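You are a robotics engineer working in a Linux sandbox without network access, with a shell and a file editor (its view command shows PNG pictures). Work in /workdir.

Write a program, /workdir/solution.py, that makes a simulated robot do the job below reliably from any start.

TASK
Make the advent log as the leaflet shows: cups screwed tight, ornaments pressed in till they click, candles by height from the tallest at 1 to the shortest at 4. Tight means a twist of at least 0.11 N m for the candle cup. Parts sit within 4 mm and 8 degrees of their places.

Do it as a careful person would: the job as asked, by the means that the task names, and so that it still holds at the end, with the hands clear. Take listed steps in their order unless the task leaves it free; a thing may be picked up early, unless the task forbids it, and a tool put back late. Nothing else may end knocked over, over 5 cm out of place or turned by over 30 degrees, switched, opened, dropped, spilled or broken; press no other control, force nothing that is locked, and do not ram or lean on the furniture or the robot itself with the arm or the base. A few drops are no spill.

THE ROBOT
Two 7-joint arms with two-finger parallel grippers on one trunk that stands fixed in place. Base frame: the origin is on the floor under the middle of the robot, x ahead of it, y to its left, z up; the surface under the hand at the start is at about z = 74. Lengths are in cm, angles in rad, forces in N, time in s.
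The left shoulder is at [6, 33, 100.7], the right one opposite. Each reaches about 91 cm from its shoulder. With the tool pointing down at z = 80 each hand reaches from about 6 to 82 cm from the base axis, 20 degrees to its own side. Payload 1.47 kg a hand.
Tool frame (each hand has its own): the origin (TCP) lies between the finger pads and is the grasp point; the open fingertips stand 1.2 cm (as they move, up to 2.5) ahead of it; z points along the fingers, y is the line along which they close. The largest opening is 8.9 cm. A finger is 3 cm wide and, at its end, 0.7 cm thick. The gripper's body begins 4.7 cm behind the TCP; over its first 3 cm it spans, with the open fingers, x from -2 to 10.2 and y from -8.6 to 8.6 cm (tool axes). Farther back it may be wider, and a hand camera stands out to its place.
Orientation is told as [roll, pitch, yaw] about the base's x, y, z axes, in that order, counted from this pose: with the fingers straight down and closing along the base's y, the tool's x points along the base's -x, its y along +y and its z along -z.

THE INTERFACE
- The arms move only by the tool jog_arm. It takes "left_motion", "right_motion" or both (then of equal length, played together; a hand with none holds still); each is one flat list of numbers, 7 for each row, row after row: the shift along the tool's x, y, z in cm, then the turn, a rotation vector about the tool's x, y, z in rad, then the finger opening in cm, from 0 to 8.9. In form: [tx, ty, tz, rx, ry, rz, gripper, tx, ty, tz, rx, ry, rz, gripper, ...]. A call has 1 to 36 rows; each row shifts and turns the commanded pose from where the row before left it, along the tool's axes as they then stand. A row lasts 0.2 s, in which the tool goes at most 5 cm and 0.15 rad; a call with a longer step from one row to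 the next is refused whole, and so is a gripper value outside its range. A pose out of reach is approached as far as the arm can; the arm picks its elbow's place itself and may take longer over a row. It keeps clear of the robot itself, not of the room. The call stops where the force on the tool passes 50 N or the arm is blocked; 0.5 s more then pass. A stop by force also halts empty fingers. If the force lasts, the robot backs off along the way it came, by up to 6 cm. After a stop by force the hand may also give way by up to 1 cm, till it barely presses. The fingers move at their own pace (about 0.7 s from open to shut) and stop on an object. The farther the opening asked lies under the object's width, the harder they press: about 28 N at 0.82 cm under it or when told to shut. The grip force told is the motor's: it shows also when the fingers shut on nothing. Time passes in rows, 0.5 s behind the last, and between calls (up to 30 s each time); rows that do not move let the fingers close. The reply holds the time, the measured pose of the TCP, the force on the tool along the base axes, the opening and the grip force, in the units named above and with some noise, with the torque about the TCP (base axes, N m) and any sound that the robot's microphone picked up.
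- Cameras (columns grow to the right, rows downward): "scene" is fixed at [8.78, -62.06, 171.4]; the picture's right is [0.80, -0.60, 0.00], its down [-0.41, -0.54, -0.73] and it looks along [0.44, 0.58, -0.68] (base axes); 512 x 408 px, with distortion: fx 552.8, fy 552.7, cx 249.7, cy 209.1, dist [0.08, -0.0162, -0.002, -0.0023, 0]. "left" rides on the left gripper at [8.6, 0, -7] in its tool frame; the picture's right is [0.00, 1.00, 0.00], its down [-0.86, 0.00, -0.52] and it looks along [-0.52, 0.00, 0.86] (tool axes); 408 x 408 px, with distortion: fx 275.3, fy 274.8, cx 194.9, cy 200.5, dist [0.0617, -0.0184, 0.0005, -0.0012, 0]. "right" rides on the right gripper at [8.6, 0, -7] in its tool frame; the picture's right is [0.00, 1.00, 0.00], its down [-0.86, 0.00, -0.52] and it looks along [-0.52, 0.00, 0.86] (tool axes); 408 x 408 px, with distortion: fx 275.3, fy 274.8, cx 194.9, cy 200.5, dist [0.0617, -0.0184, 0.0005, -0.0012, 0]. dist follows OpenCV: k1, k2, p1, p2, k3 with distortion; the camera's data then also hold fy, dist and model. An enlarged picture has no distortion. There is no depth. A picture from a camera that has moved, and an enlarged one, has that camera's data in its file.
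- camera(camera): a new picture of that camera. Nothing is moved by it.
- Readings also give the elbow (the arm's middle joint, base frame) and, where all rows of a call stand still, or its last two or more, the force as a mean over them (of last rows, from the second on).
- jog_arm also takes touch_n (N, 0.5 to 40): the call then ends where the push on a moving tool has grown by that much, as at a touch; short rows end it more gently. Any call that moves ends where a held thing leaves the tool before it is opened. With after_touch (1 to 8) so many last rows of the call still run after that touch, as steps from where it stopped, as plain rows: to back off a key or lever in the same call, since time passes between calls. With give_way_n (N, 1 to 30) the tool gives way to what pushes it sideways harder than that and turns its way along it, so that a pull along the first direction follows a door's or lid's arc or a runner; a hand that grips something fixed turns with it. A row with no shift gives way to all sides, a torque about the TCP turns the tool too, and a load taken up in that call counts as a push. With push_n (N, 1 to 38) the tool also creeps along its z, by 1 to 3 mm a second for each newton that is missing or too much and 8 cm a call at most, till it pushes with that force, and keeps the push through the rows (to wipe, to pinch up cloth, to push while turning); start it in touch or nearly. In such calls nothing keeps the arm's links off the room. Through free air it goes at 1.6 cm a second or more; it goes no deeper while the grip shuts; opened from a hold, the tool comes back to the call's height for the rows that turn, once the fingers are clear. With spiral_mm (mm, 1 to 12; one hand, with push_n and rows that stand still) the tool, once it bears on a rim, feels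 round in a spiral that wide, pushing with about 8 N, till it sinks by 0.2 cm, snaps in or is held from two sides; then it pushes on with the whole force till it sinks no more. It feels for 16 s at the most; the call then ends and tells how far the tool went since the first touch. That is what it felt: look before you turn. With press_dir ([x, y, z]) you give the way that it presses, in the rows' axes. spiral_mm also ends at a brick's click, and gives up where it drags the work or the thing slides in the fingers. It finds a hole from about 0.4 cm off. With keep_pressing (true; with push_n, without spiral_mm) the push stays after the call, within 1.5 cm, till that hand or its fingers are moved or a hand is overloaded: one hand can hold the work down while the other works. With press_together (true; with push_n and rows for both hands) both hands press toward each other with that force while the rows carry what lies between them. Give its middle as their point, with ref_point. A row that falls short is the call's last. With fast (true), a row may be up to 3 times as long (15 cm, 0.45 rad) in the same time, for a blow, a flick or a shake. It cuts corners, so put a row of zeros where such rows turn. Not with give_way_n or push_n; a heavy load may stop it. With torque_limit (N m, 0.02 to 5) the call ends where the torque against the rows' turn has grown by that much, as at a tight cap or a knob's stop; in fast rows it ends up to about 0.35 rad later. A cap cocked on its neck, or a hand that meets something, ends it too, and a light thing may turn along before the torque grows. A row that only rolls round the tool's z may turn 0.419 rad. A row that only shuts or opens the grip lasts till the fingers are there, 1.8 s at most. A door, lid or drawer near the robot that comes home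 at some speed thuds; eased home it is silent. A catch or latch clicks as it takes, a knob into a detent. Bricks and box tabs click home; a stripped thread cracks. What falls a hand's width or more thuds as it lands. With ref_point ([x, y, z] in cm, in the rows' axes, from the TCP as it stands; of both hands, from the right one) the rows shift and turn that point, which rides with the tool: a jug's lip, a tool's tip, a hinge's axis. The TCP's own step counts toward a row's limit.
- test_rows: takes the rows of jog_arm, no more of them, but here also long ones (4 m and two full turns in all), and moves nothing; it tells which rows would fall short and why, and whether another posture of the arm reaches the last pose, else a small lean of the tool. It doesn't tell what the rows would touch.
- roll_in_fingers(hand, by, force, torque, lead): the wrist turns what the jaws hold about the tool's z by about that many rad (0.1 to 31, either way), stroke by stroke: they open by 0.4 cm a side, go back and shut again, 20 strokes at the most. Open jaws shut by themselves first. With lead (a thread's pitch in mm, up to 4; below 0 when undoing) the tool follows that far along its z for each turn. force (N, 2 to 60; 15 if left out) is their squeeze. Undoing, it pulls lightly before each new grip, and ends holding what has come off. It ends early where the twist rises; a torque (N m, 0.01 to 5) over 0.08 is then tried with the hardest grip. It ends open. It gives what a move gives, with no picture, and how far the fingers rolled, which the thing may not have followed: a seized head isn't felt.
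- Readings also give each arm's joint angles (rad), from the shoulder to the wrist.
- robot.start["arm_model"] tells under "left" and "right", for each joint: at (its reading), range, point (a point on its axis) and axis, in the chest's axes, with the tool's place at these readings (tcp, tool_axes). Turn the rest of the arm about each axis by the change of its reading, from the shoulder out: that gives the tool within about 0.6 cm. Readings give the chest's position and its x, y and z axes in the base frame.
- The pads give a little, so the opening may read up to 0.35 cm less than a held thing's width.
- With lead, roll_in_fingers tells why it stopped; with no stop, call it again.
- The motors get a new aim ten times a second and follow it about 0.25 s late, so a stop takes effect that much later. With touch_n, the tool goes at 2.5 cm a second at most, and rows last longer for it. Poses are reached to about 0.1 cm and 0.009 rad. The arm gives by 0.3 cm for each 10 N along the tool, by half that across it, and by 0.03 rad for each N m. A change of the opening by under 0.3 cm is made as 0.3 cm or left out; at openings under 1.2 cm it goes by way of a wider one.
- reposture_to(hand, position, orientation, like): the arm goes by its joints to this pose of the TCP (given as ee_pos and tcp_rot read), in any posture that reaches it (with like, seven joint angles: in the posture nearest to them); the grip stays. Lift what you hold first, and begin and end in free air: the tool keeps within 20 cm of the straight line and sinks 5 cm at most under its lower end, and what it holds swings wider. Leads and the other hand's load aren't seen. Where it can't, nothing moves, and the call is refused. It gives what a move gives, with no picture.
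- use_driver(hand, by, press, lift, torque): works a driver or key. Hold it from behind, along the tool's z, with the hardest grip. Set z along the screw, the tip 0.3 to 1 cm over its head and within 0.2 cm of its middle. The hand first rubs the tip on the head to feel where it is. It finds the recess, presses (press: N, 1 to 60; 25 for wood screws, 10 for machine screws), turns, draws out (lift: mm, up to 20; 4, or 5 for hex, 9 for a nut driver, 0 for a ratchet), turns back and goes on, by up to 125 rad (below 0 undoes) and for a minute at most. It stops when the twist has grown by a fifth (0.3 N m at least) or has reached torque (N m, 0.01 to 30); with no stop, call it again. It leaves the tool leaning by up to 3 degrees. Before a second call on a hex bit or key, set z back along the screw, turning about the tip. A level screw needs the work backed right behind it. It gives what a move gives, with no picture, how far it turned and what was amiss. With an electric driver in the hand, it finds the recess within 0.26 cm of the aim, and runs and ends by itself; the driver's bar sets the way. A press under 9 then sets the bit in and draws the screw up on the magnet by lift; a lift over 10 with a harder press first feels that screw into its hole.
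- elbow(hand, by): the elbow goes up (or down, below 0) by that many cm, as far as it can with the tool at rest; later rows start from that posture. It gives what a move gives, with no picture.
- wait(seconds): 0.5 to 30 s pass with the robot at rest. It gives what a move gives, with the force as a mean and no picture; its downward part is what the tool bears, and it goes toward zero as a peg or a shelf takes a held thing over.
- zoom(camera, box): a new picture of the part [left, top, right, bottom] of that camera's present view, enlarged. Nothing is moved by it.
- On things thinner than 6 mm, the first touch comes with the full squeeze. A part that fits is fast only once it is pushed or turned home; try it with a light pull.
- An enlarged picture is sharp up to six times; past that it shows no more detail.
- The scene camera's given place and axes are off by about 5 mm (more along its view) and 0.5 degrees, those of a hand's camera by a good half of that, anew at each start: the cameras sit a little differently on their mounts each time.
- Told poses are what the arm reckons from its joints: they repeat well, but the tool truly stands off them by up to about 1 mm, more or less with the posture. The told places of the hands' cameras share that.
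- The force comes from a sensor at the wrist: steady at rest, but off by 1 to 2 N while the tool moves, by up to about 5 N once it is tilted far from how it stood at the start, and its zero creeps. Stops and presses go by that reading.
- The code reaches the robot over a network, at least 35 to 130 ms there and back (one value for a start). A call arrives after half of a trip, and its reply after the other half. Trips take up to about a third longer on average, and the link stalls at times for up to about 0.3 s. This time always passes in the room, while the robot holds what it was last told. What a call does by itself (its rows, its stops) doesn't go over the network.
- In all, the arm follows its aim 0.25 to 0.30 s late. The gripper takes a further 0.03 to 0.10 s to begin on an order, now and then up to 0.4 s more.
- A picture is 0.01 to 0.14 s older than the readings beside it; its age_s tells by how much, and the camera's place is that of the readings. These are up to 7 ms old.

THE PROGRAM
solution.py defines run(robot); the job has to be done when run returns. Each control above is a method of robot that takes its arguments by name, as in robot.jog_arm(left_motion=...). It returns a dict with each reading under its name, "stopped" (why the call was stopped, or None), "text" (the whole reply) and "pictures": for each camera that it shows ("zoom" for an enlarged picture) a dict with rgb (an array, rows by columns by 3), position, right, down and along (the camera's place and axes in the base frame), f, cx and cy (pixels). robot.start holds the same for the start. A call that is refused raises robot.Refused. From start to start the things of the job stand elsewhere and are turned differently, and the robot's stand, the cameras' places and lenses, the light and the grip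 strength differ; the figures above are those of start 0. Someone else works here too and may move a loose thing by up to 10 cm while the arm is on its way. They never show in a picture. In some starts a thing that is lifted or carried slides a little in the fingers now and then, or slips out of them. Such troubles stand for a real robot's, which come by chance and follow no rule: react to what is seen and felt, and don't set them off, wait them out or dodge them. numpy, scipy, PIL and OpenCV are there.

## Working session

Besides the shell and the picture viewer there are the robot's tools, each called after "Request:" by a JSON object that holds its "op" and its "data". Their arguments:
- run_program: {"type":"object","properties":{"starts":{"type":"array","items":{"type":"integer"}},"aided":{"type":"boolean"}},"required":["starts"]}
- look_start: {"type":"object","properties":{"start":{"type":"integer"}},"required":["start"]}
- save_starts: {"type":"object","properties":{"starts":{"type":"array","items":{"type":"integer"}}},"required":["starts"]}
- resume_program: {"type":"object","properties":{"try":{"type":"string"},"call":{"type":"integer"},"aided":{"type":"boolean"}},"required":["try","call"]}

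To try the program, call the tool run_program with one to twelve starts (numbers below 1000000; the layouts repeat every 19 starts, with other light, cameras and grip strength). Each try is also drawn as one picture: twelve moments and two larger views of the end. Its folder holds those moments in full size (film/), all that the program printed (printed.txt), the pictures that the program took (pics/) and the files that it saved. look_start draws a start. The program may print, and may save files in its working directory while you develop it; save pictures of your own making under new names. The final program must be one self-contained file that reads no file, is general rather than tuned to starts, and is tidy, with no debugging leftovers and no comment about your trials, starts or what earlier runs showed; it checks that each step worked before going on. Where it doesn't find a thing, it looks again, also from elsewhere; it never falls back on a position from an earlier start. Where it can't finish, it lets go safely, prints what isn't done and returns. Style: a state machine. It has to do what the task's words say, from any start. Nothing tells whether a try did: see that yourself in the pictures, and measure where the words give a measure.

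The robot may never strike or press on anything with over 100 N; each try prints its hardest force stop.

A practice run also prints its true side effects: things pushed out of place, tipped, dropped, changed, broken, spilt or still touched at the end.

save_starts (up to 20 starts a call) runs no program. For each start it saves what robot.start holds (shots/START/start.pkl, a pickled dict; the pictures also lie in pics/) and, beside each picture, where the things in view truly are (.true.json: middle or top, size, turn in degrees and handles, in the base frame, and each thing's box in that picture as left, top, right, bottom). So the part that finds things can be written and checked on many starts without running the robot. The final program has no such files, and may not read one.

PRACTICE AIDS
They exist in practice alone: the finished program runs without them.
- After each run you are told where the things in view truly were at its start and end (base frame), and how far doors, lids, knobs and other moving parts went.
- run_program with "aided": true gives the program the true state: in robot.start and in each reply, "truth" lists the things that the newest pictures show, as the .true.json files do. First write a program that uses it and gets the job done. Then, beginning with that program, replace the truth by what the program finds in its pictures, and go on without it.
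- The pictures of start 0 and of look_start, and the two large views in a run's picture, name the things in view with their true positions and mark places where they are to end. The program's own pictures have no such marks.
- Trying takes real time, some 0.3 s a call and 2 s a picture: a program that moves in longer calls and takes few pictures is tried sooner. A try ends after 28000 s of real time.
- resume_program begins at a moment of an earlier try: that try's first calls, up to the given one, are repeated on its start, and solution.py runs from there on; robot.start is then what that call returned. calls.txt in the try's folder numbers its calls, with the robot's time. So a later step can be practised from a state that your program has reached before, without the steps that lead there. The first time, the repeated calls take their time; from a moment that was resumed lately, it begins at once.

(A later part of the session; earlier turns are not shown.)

```bash
cd /workdir; cat src/f_arm.py src/h_bench.py
```

```text
# ---------------------------------------------------------------- the robot's body

FINGERS_DOWN = np.diag([-1.0, 1.0, -1.0])
OPEN = 8.9
PAD_HALF, PAD_THICKNESS = 1.5, 0.7
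CAMERA_ON_TOOL = Pose(np.array([8.6, 0, -7.0]), np.array([[0, -0.855, -0.5186], [1, 0, 0], [0, -0.5186, 0.855]]))


def tool_pose(position, angles):
    return Pose(np.array(position, float), Rotation.from_euler('xyz', angles).as_matrix() @ FINGERS_DOWN)


def viewpoint(point, distance, yaw, elevation):
    """The tool pose whose camera looks at the point from that distance and direction."""
    R = turn(UP * yaw) @ turn([0, elevation - math.asin(CAMERA_ON_TOOL.axis[2]), 0]) @ FINGERS_DOWN
    return Pose(point - R @ (CAMERA_ON_TOOL.axis * distance + CAMERA_ON_TOOL.p), R)


def fingertip(width):
    """How far the fingertips stand ahead of the TCP at this opening."""
    return math.sqrt(4.2 ** 2 - (width / 2 - 1.4) ** 2) - 1.7


def pad_balls(width):
    """The finger pads as balls (x, y, z, radius) in the tool's frame."""
    tip, y = fingertip(width), width / 2
    balls = [(x, y + dy, tip, 0) for x in (-PAD_HALF, -0.5, 0.5, PAD_HALF) for dy in (0, PAD_THICKNESS)]
    balls += [(x, y + 0.35, tip - back, 0.4) for x in (-1.15, -0.4, 0.4, 1.15) for back in (0.6, 1.5, 2.6, 3.8)]
    balls += [(x, y + 0.8, tip - back, 0.6) for x in (-0.4, 0.4) for back in (1.3, 2.4, 3.5, 4.7)]
    return np.vstack([balls, np.array(balls) * [1, -1, 1, 1]])


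def mask_finger(view, tool, width):
    """Takes out of a view what the nearer finger hides of a held part."""
    side, tip, mask = tool.inverse()(view.pose.p)[1], fingertip(width), view.blank()
    if abs(side) > width / 2:
        for half, back, ends in ((PAD_HALF, PAD_THICKNESS, (tip - 4.2, tip)), (0.9, 1.35, (tip - 7.0, tip - 0.6))):
            view.paint(mask, tool(grid((-half, half), np.sign(side) * (width / 2 + np.array([0, back])), ends)), grow=2)
    for image in view.evidence.values():
        image[mask > 0] = 128


def body_balls(width):
    """The gripper behind its pads, with its camera."""
    finger = np.array([0, width / 2 + 0.6, fingertip(width) - 5.0, 1.1])
    knuckle = np.array([0, np.interp(width, [0, 3, 5, OPEN], [4.3, 5.6, 6.4, 7.7]),
                        np.interp(width, [0, 3, 5, OPEN], [-4.3, -4.8, -5.4, -6.9]), 1.1])
    balls = np.vstack([np.linspace(finger, knuckle, 4), np.linspace(knuckle, [0, 4.2, -9.5, 1.3], 4)[1:],
                       [(0, 3.2, -6.8, 2.1), (0, 2.3, -9.8, 3.2), (0, 1.6, -13, 3.8)]])
    return np.vstack([balls, balls * [1, -1, 1, 1], [(0, 0, -6.8, 2.1), (0, 0, -17, 4.2), (-4.0, 0, -10, 2.7),
                                                     (9.2, 0, -8.2, 2.1), (6.8, 0, -10, 1.3), (4.8, 0, -11.3, 1.3)]])


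def hand_balls(width):
    return np.vstack([pad_balls(width), body_balls(width)])


def placed_balls(balls, p, R):
    """Balls of the tool's frame in the room, for one pose or for many."""
    centres = balls[:, :3] @ np.swapaxes(R, -1, -2) + p[..., None, :]
    return np.concatenate([centres, np.broadcast_to(balls[:, 3:], centres.shape[:-1] + (1,))], -1)


class Linkage:
    """One arm's kinematics, for many postures at once."""

    def __init__(self, start, hand):
        model, axes = start['arm_model'][hand], np.array(start['chest axes']).T
        chest = Pose(np.array(start['chest position'], float), axes)
        self.side, self.at, self.limits = SIDE[hand], np.array(model['at']), np.array(model['range'])
        self.points, self.axes = chest(model['point']), unit(np.array(model['axis']) @ axes.T)
        self.tool = chest @ Pose(np.array(model['tcp']), turn(rotvec_of(np.array(model['tool_axes']).T)))
        self.cross = np.array([np.cross(np.eye(3), axis) for axis in self.axes])
        self.shoulder = self.points[0]

    def forward(self, q):
        """The tool's place and axes, and a point and the axis of each joint."""
        R, t = np.tile(np.eye(3), (len(q), 1, 1)), np.zeros((len(q), 3))
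        points, axes = [], []
        for point, axis, K, angle in zip(self.points, self.axes, self.cross, (q - self.at).T[..., None, None]):
            points.append(R @ point + t)
            axes.append(R @ axis)
            R = R @ (np.eye(3) + np.sin(angle) * K + (1 - np.cos(angle)) * (K @ K))
            t = points[-1] - R @ point
        return R @ self.tool.p + t, R @ self.tool.R, np.stack(points, 1), np.stack(axes, 1)

    def tool_at(self, q):
        p, R, _, _ = self.forward(q[None])
        return Pose(p[0], R[0])

    def jacobian(self, q):
        p, R, points, axes = self.forward(q)
        return p, R, np.concatenate([np.cross(axes, p[:, None] - points), axes], 2).transpose(0, 2, 1)

    def inverse(self, p, R, near=None):
        """Elbow-up postures for these tool poses, and which of them reach their pose."""
        if near is None:
            wrist = p - 24 * R[:, :, 2] - self.shoulder
            q = np.tile([0, 0.4, 0, 1.5, 0, 1.1, 0], (len(p), 1))
            q[:, 0] = -self.side * np.arctan2(wrist[:, 1], wrist[:, 0])
            twist = np.swapaxes(self.forward(q)[1], 1, 2) @ R
            sense = np.sign(self.axes[6] @ self.tool.axis)
            q[:, 6] = sense * np.arctan2(twist[:, 1, 0] - twist[:, 0, 1], twist[:, 0, 0] + twist[:, 1, 1])
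        else:
            q = np.array(np.broadcast_to(near, (len(p), 7)))
        scale = np.array([1, 1, 1, 20, 20, 20.0])
        for _ in range(12):
            here, axes, J = self.jacobian(q)
            error = np.c_[p - here, rotvec_of(R @ np.swapaxes(axes, 1, 2))] * scale
            J = J * scale[:, None] * [1, 1, 0, 1, 1, 1, 1]
            step = (np.swapaxes(J, 1, 2) @ np.linalg.solve(J @ np.swapaxes(J, 1, 2) + np.eye(6), error[..., None]))[..., 0]
            q += step * np.minimum(1, 0.6 / (np.abs(step).max(1, keepdims=True) + 1e-9))
        if near is None:
            q[:, 6] = (q[:, 6] + np.pi) % (2 * np.pi) - np.pi
        return q, np.linalg.norm(error, axis=1) < 0.05

    def posture_for(self, point, look):
        """The posture for a look (distance, yaw, elevation) at a point, or as near to the point as the arm gets."""
        pose = viewpoint(np.array(point, float), look[0], -self.side * math.radians(look[1]), math.radians(look[2]))
        p = pose.p + np.outer(np.arange(20), unit((self.shoulder - pose.p) * [1, 1, 0]))
        q, reached = self.inverse(p, np.tile(pose.R, (len(p), 1, 1)))
        return q[np.argmax(reached & (q[:, 3] > 0.7))]

    def strain(self, q):
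        """How awkward postures are: 0 for easy ones, infinite near a limit, a stretched arm or a straight wrist."""
        spare = np.minimum(q - self.limits[:, 0], self.limits[:, 1] - q).min(1)
        stretch, wrist = q[:, 3] - 0.58, np.abs(q[:, 5]) - 0.25
        strain = ramp(spare, 0.5, 0.15) + 2 * ramp(stretch, 0.45, 0) + ramp(wrist, 0.35, 0) + ramp(abs(q[:, 4]), 1, 2)
        strain += q[:, 5] < 0
        return np.where((spare > 0.15) & (stretch > 0) & (wrist > 0) & (q[:, 1] > -1.2), strain, np.inf)

    def arm_balls(self, q):
        """The arm from the elbow to the flange, as balls."""
        p, R, points, axes = self.forward(q)
        elbow, wrist = points[:, 3], points[:, 5]
        bend = wrist + axes[:, 4] * np.sum((elbow - wrist) * axes[:, 4], 1, keepdims=True)
        centres = [elbow, (elbow + bend) / 2, *(wrist + (bend - wrist) * k for k in (0, 0.2, 0.4, 0.6, 0.8)),
                   p - 22 * R[:, :, 2], p - 27 * R[:, :, 2], (elbow + self.shoulder) / 2]
        radii = np.broadcast_to(np.array([10, 11, 6, 6, 6, 6.5, 7, 5, 5, 7.5])[:, None], (len(q), 10, 1))
        return np.concatenate([np.stack(centres, 1), radii], 2)


class Arm(Linkage):
    """One arm with its readings, its gripper and its camera. Its aim is the pose that it was last told."""

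    def __init__(self, robot, hand):
        super().__init__(robot.start, hand)
        self.robot, self.hand, self.camera, self.opening = robot, hand, Camera(), OPEN
        self.lens, self.clicks = robot.start['pictures'][hand], 0
        self.home = self.posture_for((66, 22 * self.side, LOG_TOP), (52, 20, 35))
        self.read(robot.start, None)

    def read(self, reply, aim):
        self.pose = tool_pose(reply[self.hand + '_ee_pos'], reply[self.hand + '_tcp_rot'])
        self.q, self.force, self.torque = (np.array(reply[f'{self.hand}_{name}'])
                                           for name in ('joint angles', 'wrist_force', 'ft_torque'))
        self.width = reply[self.hand + '_width']
        sounds = ' '.join(line for line in reply.get('text', '').splitlines() if line.startswith('heard'))
        self.clicks += 'snap' in sounds or 'click' in sounds
        short = aim and np.linalg.norm(aim.p - self.pose.p) > 0.6 + 0.12 * np.linalg.norm(self.force)
        arrived = not (short or reply.get('stopped'))
        self.aim = aim if aim and arrived else self.pose
        return arrived

    def balls_at(self, q):
        tool = self.tool_at(q)
        return np.vstack([placed_balls(hand_balls(self.width), tool.p, tool.R), self.arm_balls(q[None])[0]])

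    @property
    def balls(self):
        return self.balls_at(self.q)

    @property
    def holding(self):
        return self.opening == 0 and self.width > 0.2

    @property
    def eye(self):
        return self.pose @ CAMERA_ON_TOOL @ self.camera.mount

    def follow(self, poses, **options):
        """Leads the tool through the poses, one in each row; False if the robot stopped before the last."""
        for first in range(0, len(poses), 36):
            path = [self.aim, *poses[first:first + 36]]
            steps = [a.inverse() @ b for a, b in zip(path, path[1:])]
            rows = [round(float(x), 6) for step in steps for x in (*step.p, *rotvec_of(step.R), self.opening)]
            if not self.read(self.robot.jog_arm(**{self.hand + '_motion': rows}, **options), path[-1]):
                return False
        return True

    def move(self, pose, step=2.0, **options):
        """Goes straight to the pose."""
        shift, twist = pose.p - self.aim.p, rotvec_of(pose.R @ self.aim.R.T)
        count = max(1, math.ceil(max(np.linalg.norm(shift) / step, np.linalg.norm(twist) / 0.12)))
        shares = np.arange(1, count + 1) / count
        return self.follow([self.aim.turned(twist * k, self.aim.p).shifted(shift * k) for k in shares], **options)

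    def shift(self, by, **options):
        return self.move(self.aim.shifted(by), **options)

    def twist(self, angle, step=0.4, lead=0.0, **options):
        """Turns clockwise about the vertical through the fingertips, sinking by the lead in each turn."""
        plumb = angle_between(self.aim.axis, -UP) < 0.03
        axis, about = self.aim.axis if plumb else -UP, self.aim(UP * fingertip(self.width))
        count = max(1, math.ceil(abs(angle) / (step if plumb else min(step, 0.14))))
        return self.follow([self.aim.turned(axis * a, about).shifted(axis * lead * a / (2 * np.pi))
                            for a in np.arange(1, count + 1) * angle / count], **options)

    def rest(self, rows=2, **options):
        return self.follow([self.aim] * rows, **options)

    def grip(self, opening):
        self.opening = float(np.clip(opening, 0, OPEN))
        return self.rest(1)

    def take_posture(self, q):
        pose = self.tool_at(q)
        angles = Rotation.from_matrix(pose.R @ FINGERS_DOWN).as_euler('xyz')
        return self.read(self.robot.reposture_to(hand=self.hand, position=pose.p.tolist(), orientation=angles.tolist(),
                                                 like=q.tolist()), pose)

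    def picture(self, box):
        return self.robot.zoom(camera=self.hand, box=[int(round(x)) for x in box])['pictures']['zoom']

    def box_round(self, point, size, rim=0.0):
        """The part of the camera's picture that shows that many cm round a point; None if it is out of view."""
        local, side = self.eye.inverse()(point), self.lens['rgb'].shape[0]
        middle = self.lens['f'] * local[:2] / max(local[2], 1e-3) + [self.lens['cx'], self.lens['cy']]
        if local[2] < 3 or np.abs(middle / side - 0.5).max() > 0.5 - rim:
            return None
        half = np.clip(self.lens['f'] * size / local[2] / 2, side / 12, side / 2)
        middle = np.clip(middle, half, side - half)
        return [*(middle - half), *(middle + half)]


# ---------------------------------------------------------------- the two arms at the table

class Trouble(Exception):
    """A step did not go as planned."""


def require(condition, otherwise):
    if not condition:
        raise Trouble(otherwise)


# Whatever stands on the table keeps within these.
UNSEEN = [Solid(flat(70, 0, TABLE), (26, 56, 13.5)), *stand_solids(flat(74, 0, TABLE), 45)]
SURVEY_AIMS = ((63, 25), (46, 20), (66, 8))
SURVEY_SHIFTS = ((0, 0), (-4, -4), (2, -7), (-7, 2))
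SURVEY_LOOKS = ((42, 30, 62), (40, 115, 70), (36, 190, 72))
LOG_LOOKS = ((30, 55, 50), (30, 125, 62))


class Bench:
    """The arms and what they know of the table: looking and moving about."""

    def __init__(self, robot):
        self.refused, self.scene = robot.Refused, Scene()
        self.arms, self.shunned = [Arm(robot, hand) for hand in HANDS], []

    def other(self, arm):
        return self.arms[arm is self.arms[0]]

    def room(self, arm, without=None, wary=False):
        unseen = UNSEEN if wary or not self.scene.leaflet else []
        return Room(self.scene.solids(without) + unseen, self.other(arm).balls)

    def rooms(self, without=None):
        """The room that each arm has while the other is parked."""
        return {arm: Room(self.scene.solids(without), self.other(arm).balls_at(self.other(arm).home), self.shunned)
                for arm in self.arms}

    def travel(self, arm, q, load=None, wary=False):
        """Goes to a posture, by another way if the robot refuses a leg."""
        barred, arrived = [], np.abs(q - arm.q).max() < 0.01
        while not arrived:
            way = find_way(arm, self.room(arm, wary=wary), arm.q, q, padded_hand(arm.width, load), barred)
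            require(way is not None and len(barred) < 12, f'no free way for the {arm.hand} arm')
            for stop in way:
                try:
                    require(arm.take_posture(stop), f'the {arm.hand} arm was stopped on its way')
                except self.refused:
                    barred.append([arm.q, stop])
                    break
            else:
                arrived = True

    def look_from(self, arm, q, wary=False):
        """Goes to a posture in the open, and takes the fingers out of the camera's view."""
        self.travel(arm, q, wary=wary)
        if arm.opening < OPEN:
            arm.grip(OPEN)

    def park(self, arm):
        self.travel(arm, arm.home)

    def free(self, arm):
        """Gets the other arm out of this one's way."""
        self.park(self.other(arm))

    def view(self, arm, box):
        return View(arm.picture(box), arm.camera, np.vstack([arm.balls for arm in self.arms]))

    def close_up(self, arm, point, size):
        box = arm.box_round(point, size)
        require(box, f'the {arm.hand} camera does not point at the work')
        return self.view(arm, box)

    def face(self, arm, points, seen_from, without=None, distances=(20, 27, 36)):
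        """Brings the arm to where its camera sees the points well."""
        cost, q = best_viewpoint(arm, self.room(arm), self.room(arm, without), points, seen_from, distances)
        require(np.isfinite(cost), 'no place to look from')
        self.look_from(arm, q)

    def read(self, view, part, held=False):
        """Makes a view ready for measuring one part."""
        read_colours(view, self.scene, part.middle, held)
        for other in self.scene.parts:
            if other is not part and view.shows(other.middle, other.kind.length):
                explain_away(other, view, None if may_hide(other, part, view.pose.p) else part)
        return view

    def look_round(self, x, y):
        """Whole pictures and enlarged quarters of the table round (x, y), from three places on each side."""
        wholes, quarters = [], []
        for arm in self.arms:
            self.free(arm)
            half = arm.lens['rgb'].shape[0] // 2
            for look in SURVEY_LOOKS:
                self.look_from(arm, arm.posture_for((x, y * arm.side, TABLE), look), wary=True)
                wholes.append(self.view(arm, (0, 0, 2 * half, 2 * half)))
                quarters += [self.view(arm, (*corner, *(corner + half))) for corner in grid((0, half), (0, half))]
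            if arm.camera.white is None:
                arm.camera.balance([view.rgb for view in wholes if view.camera is arm.camera])
        return wholes, quarters

    def look_at_log(self, point):
        """Close views of the log from two places on each side."""
        views = []
        for arm in self.arms[::-1]:
            self.free(arm)
            for look in LOG_LOOKS:
                self.look_from(arm, arm.posture_for(point, look), wary=True)
                views.append(self.close_up(arm, point, 2.4 * LOG_RADIUS + 1.5 * (point[2] - LOG_TOP)))
        return views

    def locate_log(self, views):
        """Finds the log and looks at it closely; the first time, its marks also tell how the cameras sit."""
        known, guesses = self.scene.log, find_log(views)
        require(guesses, 'the log is not to be seen')
        close = self.look_at_log(guesses[0].p + UP * 5 * bool(known))
        log = max([known] * bool(known) + guesses, key=lambda log: sum(len(sight_marks(v, log, 1.2)) for v in close))
        log, sightings = fit_log(views + close, log, play=0.0 if known else 0.3)
        require(sightings >= (6 if known else 20), 'the marks on the log are not clear')
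        self.scene.move_log(log)
        return close

    def measure_held(self, arm, part):
        """Measures a part in the fingers and the log under it, with the cameras of both hands; gives its pose."""
        watcher, wide, close = self.other(arm), [], []
        over_log = self.scene.floor_under(part.pose.p) == LOG_TOP
        for eye in (arm, *[watcher] * 4):
            if eye is watcher:
                self.face(watcher, [part.pose.p, part.pose(1.2 * UP), part.middle], [view.pose.p for view in close],
                          distances=(30, 38))
            close.append(self.close_up(eye, part.pose(UP * part.kind.length / 2), part.kind.length + 5))
            wide.append(self.close_up(eye, part.pose.p - 2 * UP, 3 * LOG_RADIUS))
            close[-1].camera = wide[-1].camera = replace(eye.camera)
            mask_finger(self.read(close[-1], part, held=True), arm.pose, arm.width)
            if len(close) > 2:
                log, sightings = fit_log(wide, self.scene.log, 0.5, 0.08) if over_log else (self.scene.log, np.inf)
                seen, pose = fit_held(part.kind, part.pose, close, arm.pose)
                if sightings > 2 and convincing(seen, 3.0) and np.linalg.norm(pose.p - part.pose.p) < 0.2:
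                    break
        require(sightings >= 2, 'the log is not where it was')
        require(convincing(seen, 3.0, share=0.4), f'the {part.kind.name} is not to be made out in the fingers')
        self.scene.move_log(log)
        self.park(watcher)
        return pose

    def confirm(self, part, views):
        """The pose in which the views show the part, near the one it should have; None if they do not show it."""
        for view in views:
            self.read(view, part)
        upright = part.tilt < 0.1
        pose = fit_part(part.kind, part.pose, views + part.views, self.scene, UPRIGHT if upright else FREE)
        return pose if convincing(support(views, part.kind, pose, self.scene)) else None

    def examine(self, part):
        """Looks closely at a part from two sides, and from more if its pose is not yet clear."""
        arm, views = self.arms[int(part.middle[1] < 0)], []
        self.free(arm)
        for _ in range(4):
            self.face(arm, [part.middle], [view.pose.p for view in views], part)
            views.append(self.read(self.close_up(arm, part.middle, part.kind.length + 7), part))
            if len(views) > 1:
                seen, pose = best_pose(part.kind, [part.pose], views, self.scene)
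                if convincing(seen, 4.0, share=0.72):
                    break
        require(convincing(seen, 4.0), f'the {part.kind.name} is not where it was')
        part.pose, part.views = pose, views
```

```bash
cd /workdir; cat src/g_plan.py
```

```text
# ---------------------------------------------------------------- room to move

PAD_MARGIN, BODY_MARGIN, ARM_MARGIN = 0.1, 0.4, 1.0
SIDE_LIMIT, FAR_LIMIT = 56.0, 97.0
FAR = 4.0
BACK_OFF = 7.0


class Room:
    """What an arm has to keep clear of, and tool poses that it had better not use again."""

    def __init__(self, solids, balls=(), shunned=()):
        self.solids, self.balls, self.shunned = solids, balls, shunned

    def gap(self, balls):
        """The least distance of each set of balls from anything, up to FAR."""
        x, y, z, radius = balls.reshape(-1, 4).T.astype(np.float32)
        gap = np.minimum(np.minimum(z - TABLE + 0.05, np.minimum(SIDE_LIMIT - y, FAR_LIMIT - x)) - radius, FAR)
        points, low, size = np.stack([x, y, z], 1), z - radius - FAR, radius + FAR
        for solid in self.solids:
            extent = np.abs(solid.pose.R) @ (solid.half if len(solid.half) == 3 else (solid.half[0], *solid.half))
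            (cx, cy, cz), (ex, ey, ez) = solid.pose.p, extent
            near = np.flatnonzero((low < cz + ez) & (abs(x - cx) < size + ex) & (abs(y - cy) < size + ey))
            gap[near] = np.minimum(gap[near], solid.distance(points[near]) - radius[near])
        if len(self.balls):
            near = np.flatnonzero((radius > 1.5) & np.all(abs(points - self.balls[:, :3].mean(0))
                                                         < np.ptp(self.balls[:, :3], axis=0) + 12, 1))
            apart = cdist(points[near], self.balls[:, :3]) - self.balls[:, 3] - 1.5
            gap[near] = np.minimum(gap[near], apart.min(1) - radius[near])
        return gap.reshape(balls.shape[:-1]).min(-1)


def padded_hand(width, load=None):
    """The hand's balls with their margins, and those of what it holds."""
    balls = [pad_balls(width) + [0, 0, 0, PAD_MARGIN], body_balls(width) + [0, 0, 0, BODY_MARGIN]]
    return np.vstack(balls + ([] if load is None else [load]))


def part_balls(kind, pose):
    """A part in that pose, as balls."""
    balls = []
    for solid in kind.solids:
        radius, half = solid.half
        reach = max(half - radius / 2, 0)
        centres = (pose @ solid.pose)(np.outer(np.linspace(-reach, reach, 1 + math.ceil(2 * reach)), UP))
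        balls.append(np.c_[centres, np.full(len(centres), radius)])
    return np.vstack(balls)


def posture_gaps(arm, room, q, hand):
    p, R, _, _ = arm.forward(q)
    return np.minimum(room.gap(placed_balls(hand, p, R)), room.gap(arm.arm_balls(q)) - ARM_MARGIN)


def postures(arm, room, p, R):
    """For tool poses: a posture for each, and its strain (infinite where there is none with room for the arm)."""
    q, reached = arm.inverse(p, R)
    reached &= room.gap(arm.arm_balls(q)) > ARM_MARGIN
    return q, np.where(reached, arm.strain(q), np.inf)


def line_posture(arm, room, q, goal, hand=None):
    """The posture after a straight move of the tool from posture q; None if the move does not work."""
    p = np.linspace(arm.tool_at(q).p, goal.p, 5)[1:]
    R = np.tile(goal.R, (len(p), 1, 1))
    path, reached = arm.inverse(p, R, q)
    inside = np.all((path > arm.limits[:, 0] + 0.03) & (path < arm.limits[:, 1] - 0.03)) and path[:, 3].min() > 0.5
    clear = hand is None or room.gap(placed_balls(hand, p, R)).min() > -0.05
    return path[-1] if reached.all() and inside and clear else None


def way_back(arm, room, opening):
    """Where the hand can withdraw to from what it lets go: back along its axis or, failing that, more upward."""
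    back, inward = -arm.aim.axis, unit((arm.shoulder - arm.aim.p) * [1, 1, 0])
    goals = [arm.aim.shifted(BACK_OFF * unit(way)) for way in (back, back + UP, back + inward / 2, UP, UP + inward / 2)]
    return next((goal for hand in (padded_hand(opening), None) for goal in goals
                 if line_posture(arm, room, arm.q, goal, hand) is not None), goals[0])


def shifted_postures(arm, q, shifts):
    """The postures with the tool shifted in these ways, and which of them the arm can take."""
    pose = arm.tool_at(q)
    options, reached = arm.inverse(pose.p + shifts, np.tile(pose.R, (len(shifts), 1, 1)), q)
    inside = np.all((options > arm.limits[:, 0] + 0.02) & (options < arm.limits[:, 1] - 0.02), 1)
    return options, reached & inside & (options[:, 3] > 0.6)


def raised(arm, q, height):
    """A posture with the tool that much higher, drawn back toward the shoulder as far as it has to be."""
    back = unit((arm.shoulder - arm.tool_at(q).p) * [1, 1, 0])
    options, possible = shifted_postures(arm, q, UP * height + np.outer([0, 2, 4, 7, 10, 14], back))
    return options[possible][:1]


def find_way(arm, room, start, goal, hand, barred=()):
    """Postures to pass, joint by joint, from start to goal, without the barred legs; None if there is no way."""
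    ends = np.array([start, goal])
    gaps, places = posture_gaps(arm, room, ends, hand), arm.forward(ends)[0]
    least = np.minimum(gaps, 0.6 * gaps) - 0.05

    def clear(a, b):
        path = np.linspace(a, b, 3 + int(np.abs(b - a).max() / 0.04))
        p = arm.forward(path)[0]
        swing = np.linalg.norm(p - np.linspace(p[0], p[-1], len(p)), axis=1).max()
        wanted = np.minimum((least + 0.12 * cdist(p, places)).min(1), 1.8)
        return (swing < 17 and p[:, 2].min() > p[[0, -1], 2].min() - 4
                and np.all(posture_gaps(arm, room, path, hand) > wanted))

    def search(stops):
        stops = np.vstack([ends, np.array(stops)[posture_gaps(arm, room, np.array(stops), hand) > least.min()]])
        lengths = cdist(stops, stops, 'chebyshev') + cdist(*[arm.forward(stops)[0]] * 2) / 25 + 0.4
        for leg in barred:
            lengths[np.ix_(*(cdist(leg, stops, 'chebyshev') < 0.2))] = np.inf
        clear_leg = functools.cache(lambda i, j: clear(stops[i], stops[j]))
        for _ in range(8 * len(stops)):
            reach, before = dijkstra(lengths, indices=0, return_predecessors=True)
            if np.isinf(reach[1]):
                break
            way = [1]
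            while way[0]:
                way.insert(0, before[way[0]])
            blocked = [leg for leg in zip(way, way[1:]) if not clear_leg(*sorted(leg))]
            if not blocked:
                return stops[way[1:]]
            for i, j in blocked:
                lengths[i, j] = lengths[j, i] = np.inf
        return None

    lifted = [q for end in ends for height in (3, 6, 10, 15, 22) for q in raised(arm, end, height)]
    way = search([arm.home, *lifted])
    if way is None:
        high = [arm.home, *(q - np.eye(7)[1] * rise for q in ends for rise in (0.25, 0.5)), *lifted[2::2]]
        mixed = [np.where(joints, a, b) for a, b in itertools.permutations(high, 2)
                 for joints in (np.arange(7) == 0, np.arange(7) == 6)]
        aside = [shifted_postures(arm, end, grid((-9, 0, 9), (-13, 0, 13), (5, 15))) for end in ends]
        way = search([*lifted, *high, *mixed, *(q for options, possible in aside for q in options[possible])])
    return way


def screened(room, point, eyes):
    """How badly things get in the way when the point is seen from each of the eyes, from 0 to 1."""
    along = np.geomspace(1.0, 18, 16)
    lines = point + unit(eyes - point)[:, None] * along[:, None]
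    gaps = [solid.distance(lines) for solid in room.solids]
    gaps.append((cdist(lines.reshape(-1, 3), room.balls[:, :3]) - room.balls[:, 3]).min(1).reshape(lines.shape[:2]))
    return ramp(np.min(gaps, 0) / np.minimum(0.25 * along, 1.5), 1, 0).max(1)


def best_viewpoint(arm, room, screens, points, seen_from, distances):
    """(cost, posture) for a clear look at the points, across the lines along which they have been seen."""
    point = np.mean(points, 0)
    poses = [arm.pose] + [viewpoint(point, *way) for way in itertools.product(
        distances, np.radians(np.arange(0, 360, 15)), np.radians((25, 38, 52, 68)))]
    p, R = np.array([pose.p for pose in poses]), np.array([pose.R for pose in poses])
    q, cost = postures(arm, room, p, R)
    q[0], cost[0] = arm.q, 0 if arm.box_round(point, 1, rim=0.3) else np.inf
    eyes = p + R @ CAMERA_ON_TOOL.p
    cost += np.linalg.norm(eyes - point, axis=1) / 20 + 0.4 * np.abs(q - arm.q).max(1) + 0.5 * (np.arange(len(q)) > 0)
    cost += 6 * np.mean([screened(screens, each, eyes) for each in points], 0)
    cost += np.where(room.gap(placed_balls(padded_hand(OPEN), p, R)) > 2, 0, np.inf)
    for eye in seen_from:
        cost += 5 * (unit(eyes - point) @ unit(eye - point)) ** 2
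    return cost.min(), q[cost.argmin()]


# ---------------------------------------------------------------- ways to hold a part

SPINS = np.radians(np.arange(0, 360, 15))
LEANS = (0, 7, 14, 22, 32, 45, 55, 63, 69, 75, 83, 92, 103, 115, 130, 145, 160, 180)
PEG_ENTRY = 0.6


@dataclass
class Grip:
    """A place on a part where the pads can close."""
    height: float
    width: float
    depths: tuple           # how far the fingertips may reach past it
    spins: tuple = None     # from which sides, in degrees; None for all
    cost: float = 0.0


def grips_of(kind):
    if kind is STAR:
        return [Grip(8.3, 0.79, (1.0, 2.0), (0, 180)), Grip(9.12, 4.87, (0.15, 0.28, 0.8), (90, 270), 1.0),
                Grip(4.4, 0.55, (0.35, 1.0), None, 1.0), Grip(1.7, 1.55, (0.3, 0.55, 1.0), None, 1.5)]
    if kind in CANDLES:
        return [Grip(max(kind.length - 3.1, 3.0), 1.97, (0.5, 1.0, 1.6))]
    return [{CUP: Grip(2.7, 2.9, (0.6, 1.2, 1.9)), CONE: Grip(2.5, 2.88, (0.5, 0.85, 1.2)),
             TOADSTOOL: Grip(3.2, 3.28, (0.5, 1.0, 1.5))}[kind]]


@dataclass
class Holds:
    """Tool poses in a part's frame: one row for each way to hold it, one column for each spin round its axis."""
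    p: np.ndarray
    R: np.ndarray
    width: np.ndarray
    cost: np.ndarray

    @property
    def lean(self):
        return angle_between(self.R[:, 0, :, 2], -UP)

    def pose(self, index):
        return Pose(self.p[index], self.R[index])


@functools.cache
def holds_of(kind):
    poses, widths, costs = [], [], []
    for grip in grips_of(kind):
        sides = np.where(np.isin(np.degrees(SPINS).round(), grip.spins) | (grip.spins is None), 0, np.inf)
        for lean, side, depth, off in itertools.product(LEANS, (0, np.pi), grip.depths, (0, -0.3, 0.3, -0.7, 0.7)):
            if not (lean in (0, 180) and (side or off)):
                R = turn([0, math.radians(lean), 0]) @ FINGERS_DOWN @ turn(UP * side)
                poses.append(Pose(UP * grip.height - R @ [off, 0, fingertip(grip.width) - depth], R))
                widths.append(grip.width)
                costs.append(sides + grip.cost + min(0.9 / depth, 3.0) + abs(off) + min(lean, 90) / 45)
    spins = turn(np.outer(SPINS, UP))
    holds = Holds(np.einsum('sij,hj->hsi', spins, [pose.p for pose in poses]),
                  spins @ np.array([pose.R for pose in poses])[:, None], np.array(widths), np.array(costs))
    for width in set(widths):
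        rows = holds.width == width
        balls = placed_balls(padded_hand(width + 0.6), holds.p[rows], holds.R[rows])
        gap = np.min([solid.distance(balls[..., :3]) for solid in kind.solids], 0) - balls[..., 3]
        holds.cost[rows] += np.where(gap.min(-1) > -0.05, 0, np.inf)
    return holds


class Station:
    """What each hold costs one arm with the part in one pose, and the posture and opening that go with it."""

    def __init__(self, arm, room, kind, pose, wanted):
        self.arm, self.room, self.kind, self.pose, self.holds = arm, room, kind, pose, holds_of(kind)
        p, R = pose(self.holds.p), pose.R @ self.holds.R
        self.cost, self.opening = np.full(p.shape[:2], np.inf), np.zeros(p.shape[:2])
        self.q = np.zeros((*p.shape[:2], 7))
        wanted = (wanted & np.isfinite(self.holds.cost) & (R[..., 2, 2] < 0.06)
                  & (np.linalg.norm(p - 24 * R[..., 2] - arm.shoulder, axis=-1) < 74))
        for width in set(self.holds.width):
            rows = wanted & (self.holds.width == width)[:, None]
            rows[rows] = Room([]).gap(placed_balls(padded_hand(width), p[rows], R[rows])) > 0
            shut = room.gap(placed_balls(padded_hand(width), p[rows], R[rows]))
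            rows[rows], shut = shut > 0, shut[shut > 0]
            for play, price in ((0.7, 1.5), (1.5, 0.0)):
                gap = np.minimum(shut, room.gap(placed_balls(padded_hand(width + play), p[rows], R[rows])))
                cost = np.where(gap > 0, price + 1.5 * ramp(gap, 0.5, 0), np.inf)
                self.opening[rows] = np.where(cost < self.cost[rows], width + play, self.opening[rows])
                self.cost[rows] = np.minimum(cost, self.cost[rows])
        rows = np.isfinite(self.cost)
        if rows.any():
            self.q[rows], strain = postures(arm, room, p[rows], R[rows])
            self.cost[rows] += strain + 2.5 * (1 + R[rows][:, 2, 2]) + ramp(-arm.side * pose.p[1], 8, 18)
        for tool in room.shunned:
            self.cost += 2.5 * ((np.linalg.norm(p - tool.p, axis=-1) < 2) & (np.sum(R * tool.R, (2, 3)) > 2.8))

    def tool(self, index):
        return self.pose @ self.holds.pose(index)

    def before(self, index):
        """The posture from which the open hand comes in along its axis; None if it cannot."""
        tool = self.tool(index)
        return line_posture(self.arm, self.room, self.q[index], tool.shifted(-BACK_OFF * tool.axis),
                            padded_hand(self.opening[index]))

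    def above(self, index):
        """The posture with the part lifted clear; None if it cannot be lifted."""
        return line_posture(self.arm, self.room, self.q[index], self.tool(index).shifted(UP * lift_of(self.kind)),
                            padded_hand(self.holds.width[index[0]]))

    def works(self, index):
        if self.before(index) is None or self.above(index) is None:
            self.cost[index] = np.inf
        return np.isfinite(self.cost[index])


def lift_of(kind):
    return 3.2 if kind in CANDLES else 2.4


# ---------------------------------------------------------------- choosing the next move

@dataclass
class Goal:
    """A pose to bring a part to."""
    pose: Pose
    depth: float = 0.0      # how far it has then sunk into a hole or a cup, or over a stud
    slot: Slot = None
    lean: float = np.pi     # how far the hand may lean from the part's axis


@dataclass
class Transfer:
    cost: float
    part: Part
    goal: Goal
    pick: Station
    take: tuple
    place: Station
    put: tuple

    def passable(self):
        """Whether the arm finds its way to the part, and on with it."""
        arm, room, holds = self.pick.arm, self.pick.room, self.pick.holds
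        empty = padded_hand(self.pick.opening[self.take])
        loaded = padded_hand(holds.width[self.take[0]], part_balls(self.part.kind, holds.pose(self.take).inverse()))
        with_part = Room(room.solids + self.part.solids, room.balls)
        return (find_way(arm, with_part, arm.home, self.pick.before(self.take), empty) is not None
                and find_way(arm, room, self.pick.above(self.take), self.place.above(self.put), loaded) is not None)


def best_transfer(part, goal, pick):
    """The cheapest hold that works both where the part is and at its goal; None if there is none."""
    rows = np.isfinite(pick.cost).any(1) & (pick.holds.lean < goal.lean)
    if not rows.any():
        return None
    place = Station(pick.arm, pick.room, part.kind, goal.pose, rows[:, None])
    keyed = part.kind is STAR and (goal.slot or not goal.depth)
    spins = np.arange(len(SPINS))
    extra = np.where(bool(keyed) & ((spins[:, None] - spins) % (len(SPINS) // 2) > 0), np.inf, 0)
    extra = extra + 0.1 * np.abs(pick.q[:, :, None, 6] - place.q[:, None, :, 6])
    for _ in range(60):
        cost = (pick.cost + pick.holds.cost)[:, :, None] + place.cost[:, None, :] + extra
        hold, take, put = peak(-cost)
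        if not np.isfinite(cost[hold, take, put]):
            break
        if pick.works((hold, take)) and place.works((hold, put)):
            return Transfer(cost[hold, take, put], part, goal, pick, (hold, take), place, (hold, put))
    return None


class Planner:
    """Finds a part's next move: to its slot, else to stand upright elsewhere, to lie better or to lie in the open."""

    def __init__(self, scene, rooms, part):
        self.scene, self.rooms, self.part, self.kind = scene, rooms, part, part.kind
        self.levels = (self.slot_goals, self.upright_goals, self.lying_goals, self.open_goals)

    def picks(self, pose):
        return [Station(arm, room, self.kind, pose, True) for arm, room in self.rooms.items()]

    def start(self):
        return self.picks(self.part.frame)

    def vacant(self, pose):
        return all(np.linalg.norm((part.pose.p - pose.p)[:2]) > 2 for part in self.scene.parts if part is not self.part)

    def slot_goals(self, _):
        rise, depth = {'cup': (THREAD_LENGTH, STUD_HEIGHT - THREAD_LENGTH),
                       'candle': (0, CUP_RIM - CUP_FLOOR)}.get(self.kind.family, (PEG_LENGTH - PEG_ENTRY, PEG_ENTRY))
        return [Goal(self.scene.seat(slot).shifted(UP * rise), depth, slot, 0.6 if self.kind is CUP else np.pi)
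                for slot in self.scene.slots if slot.kind is self.kind and not slot.part
                and (self.kind in CANDLES or self.vacant(self.scene.seat(slot)))]

    def in_the_open(self, arm, R):
        """The goal of resting on the table, turned as given, where there is most room."""
        spots = grid(np.arange(36, 50, 2.0), np.arange(6, 40, 2.0) * arm.side, [TABLE + 1])
        room = np.min([solid.distance(spots) for solid in self.rooms[arm].solids], 0)
        merit = np.minimum(room, 11) - 0.1 * np.linalg.norm(spots - [46, 20 * arm.side, TABLE], axis=1)
        x, y, _ = spots[merit.argmax()] - R[:, 2] * self.kind.length / 2
        return Goal(Pose(np.array([x, y, TABLE - (self.kind.corners @ R[2]).min()]), R))

    def upright_goals(self, arm):
        if self.kind.family in ('cup', 'candle'):
            return [self.in_the_open(arm, np.eye(3))]
        holes = [self.scene.seat(slot) for slot in self.scene.slots if slot.kind.name in HOLES]
        return [Goal(hole.shifted(UP * (PEG_LENGTH - PEG_ENTRY)), PEG_ENTRY) for hole in holes if self.vacant(hole)]

    def lying_goals(self, arm):
        return [self.in_the_open(arm, leaning(self.kind.lying, heading, np.pi / 2)) for heading in SPINS[::3]]

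    def open_goals(self, arm):
        goals = [self.in_the_open(arm, turn(UP * heading) @ self.part.frame.R) for heading in SPINS[::6]]
        return [goal for goal in goals if np.linalg.norm(goal.pose.p - self.part.pose.p) > 6]

    def transfers(self, picks, goals_for):
        found = (best_transfer(self.part, goal, pick) for pick in picks if np.isfinite(pick.cost).any()
                 for goal in goals_for(pick.arm))
        return sorted(filter(None, found), key=lambda transfer: transfer.cost)

    def best(self, level):
        """The cheapest move to a goal of that level from which the part can go on to a better one."""
        for transfer in filter(Transfer.passable, self.transfers(self.start, self.levels[level])):
            if level in (0, 3):
                return transfer
            onward = self.picks(left_at(transfer).frame)
            if any(self.transfers(onward, goals_for) for goals_for in self.levels[:level]):
                return transfer
        return None


def left_at(transfer):
    """The part as it will rest at its goal."""
    pose = transfer.place.tool(transfer.put) @ transfer.place.holds.pose(transfer.take).inverse()
    if transfer.goal.depth == PEG_ENTRY:
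        pose = pose.shifted(UP * (PEG_ENTRY - transfer.part.kind.loose))
    return Part(transfer.part.kind, pose)


@dataclass
class Nudge:
    """A push with the shut fingers: the posture above its start, the tool's pose at its start and its stroke."""
    cost: float
    arm: Arm
    q: np.ndarray
    tool: Pose
    stroke: np.ndarray


def best_nudge(rooms, part, stroke=4.0):
    """A push that brings a part out of a place where it cannot be taken; None if there is none."""
    body, hand = part_balls(part.kind, part.pose), padded_hand(0)
    ways = turn(np.outer(SPINS, UP))[:, :, 0]
    options = []
    for arm, room in rooms.items():
        slid = body[:, :3] + ways[:, None, None] * np.linspace(0, stroke, 6)[:, None, None]
        gaps = np.min([solid.distance(slid) for solid in room.solids], 0) - body[:, 3]
        usable = gaps.min((1, 2)) > min(gaps[0, 0].min(), 0) - 0.15
        outward = unit(np.cross(part.middle - arm.shoulder, UP))
        for way, spare in zip(ways[usable], gaps[usable, -1].min(1)):
            aims = grid(np.arange(1.5, 7, 0.5), np.arange(TABLE + 0.3, part.pose(part.kind.corners)[:, 2].max() - 0.4, 0.25),
                        np.arange(4) * np.pi / 2 + math.atan2(way[1], way[0]), np.radians((0, 15, 30)))
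            R = turn(np.outer(aims[:, 3], outward)) @ turn(np.outer(aims[:, 2], UP)) @ FINGERS_DOWN
            p = np.c_[part.middle[:2] - np.outer(aims[:, 0], way[:2]), aims[:, 1]] - R[:, :, 2] * fingertip(0)
            apart = Room(part.solids).gap(placed_balls(hand, p, R))
            near = (apart > 0.15) & (apart < 0.8)
            p, R, cost = p[near], R[near], aims[near, 1] + 2 * aims[near, 3] - min(spare, 3) + 0.1 * way[0]
            for move in (UP * 2, UP * 4, *(way * k for k in np.linspace(0, stroke + 0.5, 4))):
                cost = cost + np.where(room.gap(placed_balls(hand, p + move, R)) > 0.05, 0, np.inf)
            if np.isfinite(cost).any():
                q, strain = postures(arm, room, p + UP * 4, R)
                cost = cost + strain + postures(arm, room, p + way * stroke, R)[1]
                k = cost.argmin()
                options.append(Nudge(cost[k], arm, q[k], Pose(p[k], R[k]), way * (stroke + 0.5)))
    return min((nudge for nudge in options if np.isfinite(nudge.cost)), key=lambda nudge: nudge.cost, default=None)


ABOVE = 4.0


def from_above(arm, room, point, opening, leans):
    """Ways to put the fingertips on a point from above.

    For each lean, over nearly a full clockwise turn: the tool's poses, the postures above them and their strains."""
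    heading = math.atan2(*(point - arm.shoulder)[1::-1])
    for lean in np.radians(leans):
        R = turn(np.outer(heading - span(2.8, 0.1), UP)) @ turn([0, -lean, 0]) @ turn(UP * np.pi) @ FINGERS_DOWN
        p = point - R[:, :, 2] * fingertip(opening)
        q, strain = postures(arm, room, p - ABOVE * R[:, :, 2], R)
        strain += postures(arm, room, p, R)[1]
        strain += np.where(room.gap(placed_balls(padded_hand(opening), p, R)) > 0, 10 * lean, np.inf)
        yield [Pose(*pose) for pose in zip(p, R)], q, strain


def longest_run(usable):
    runs = [list(run) for good, run in itertools.groupby(range(len(usable)), usable.__getitem__) if good]
    return max(runs, key=len, default=[])
```

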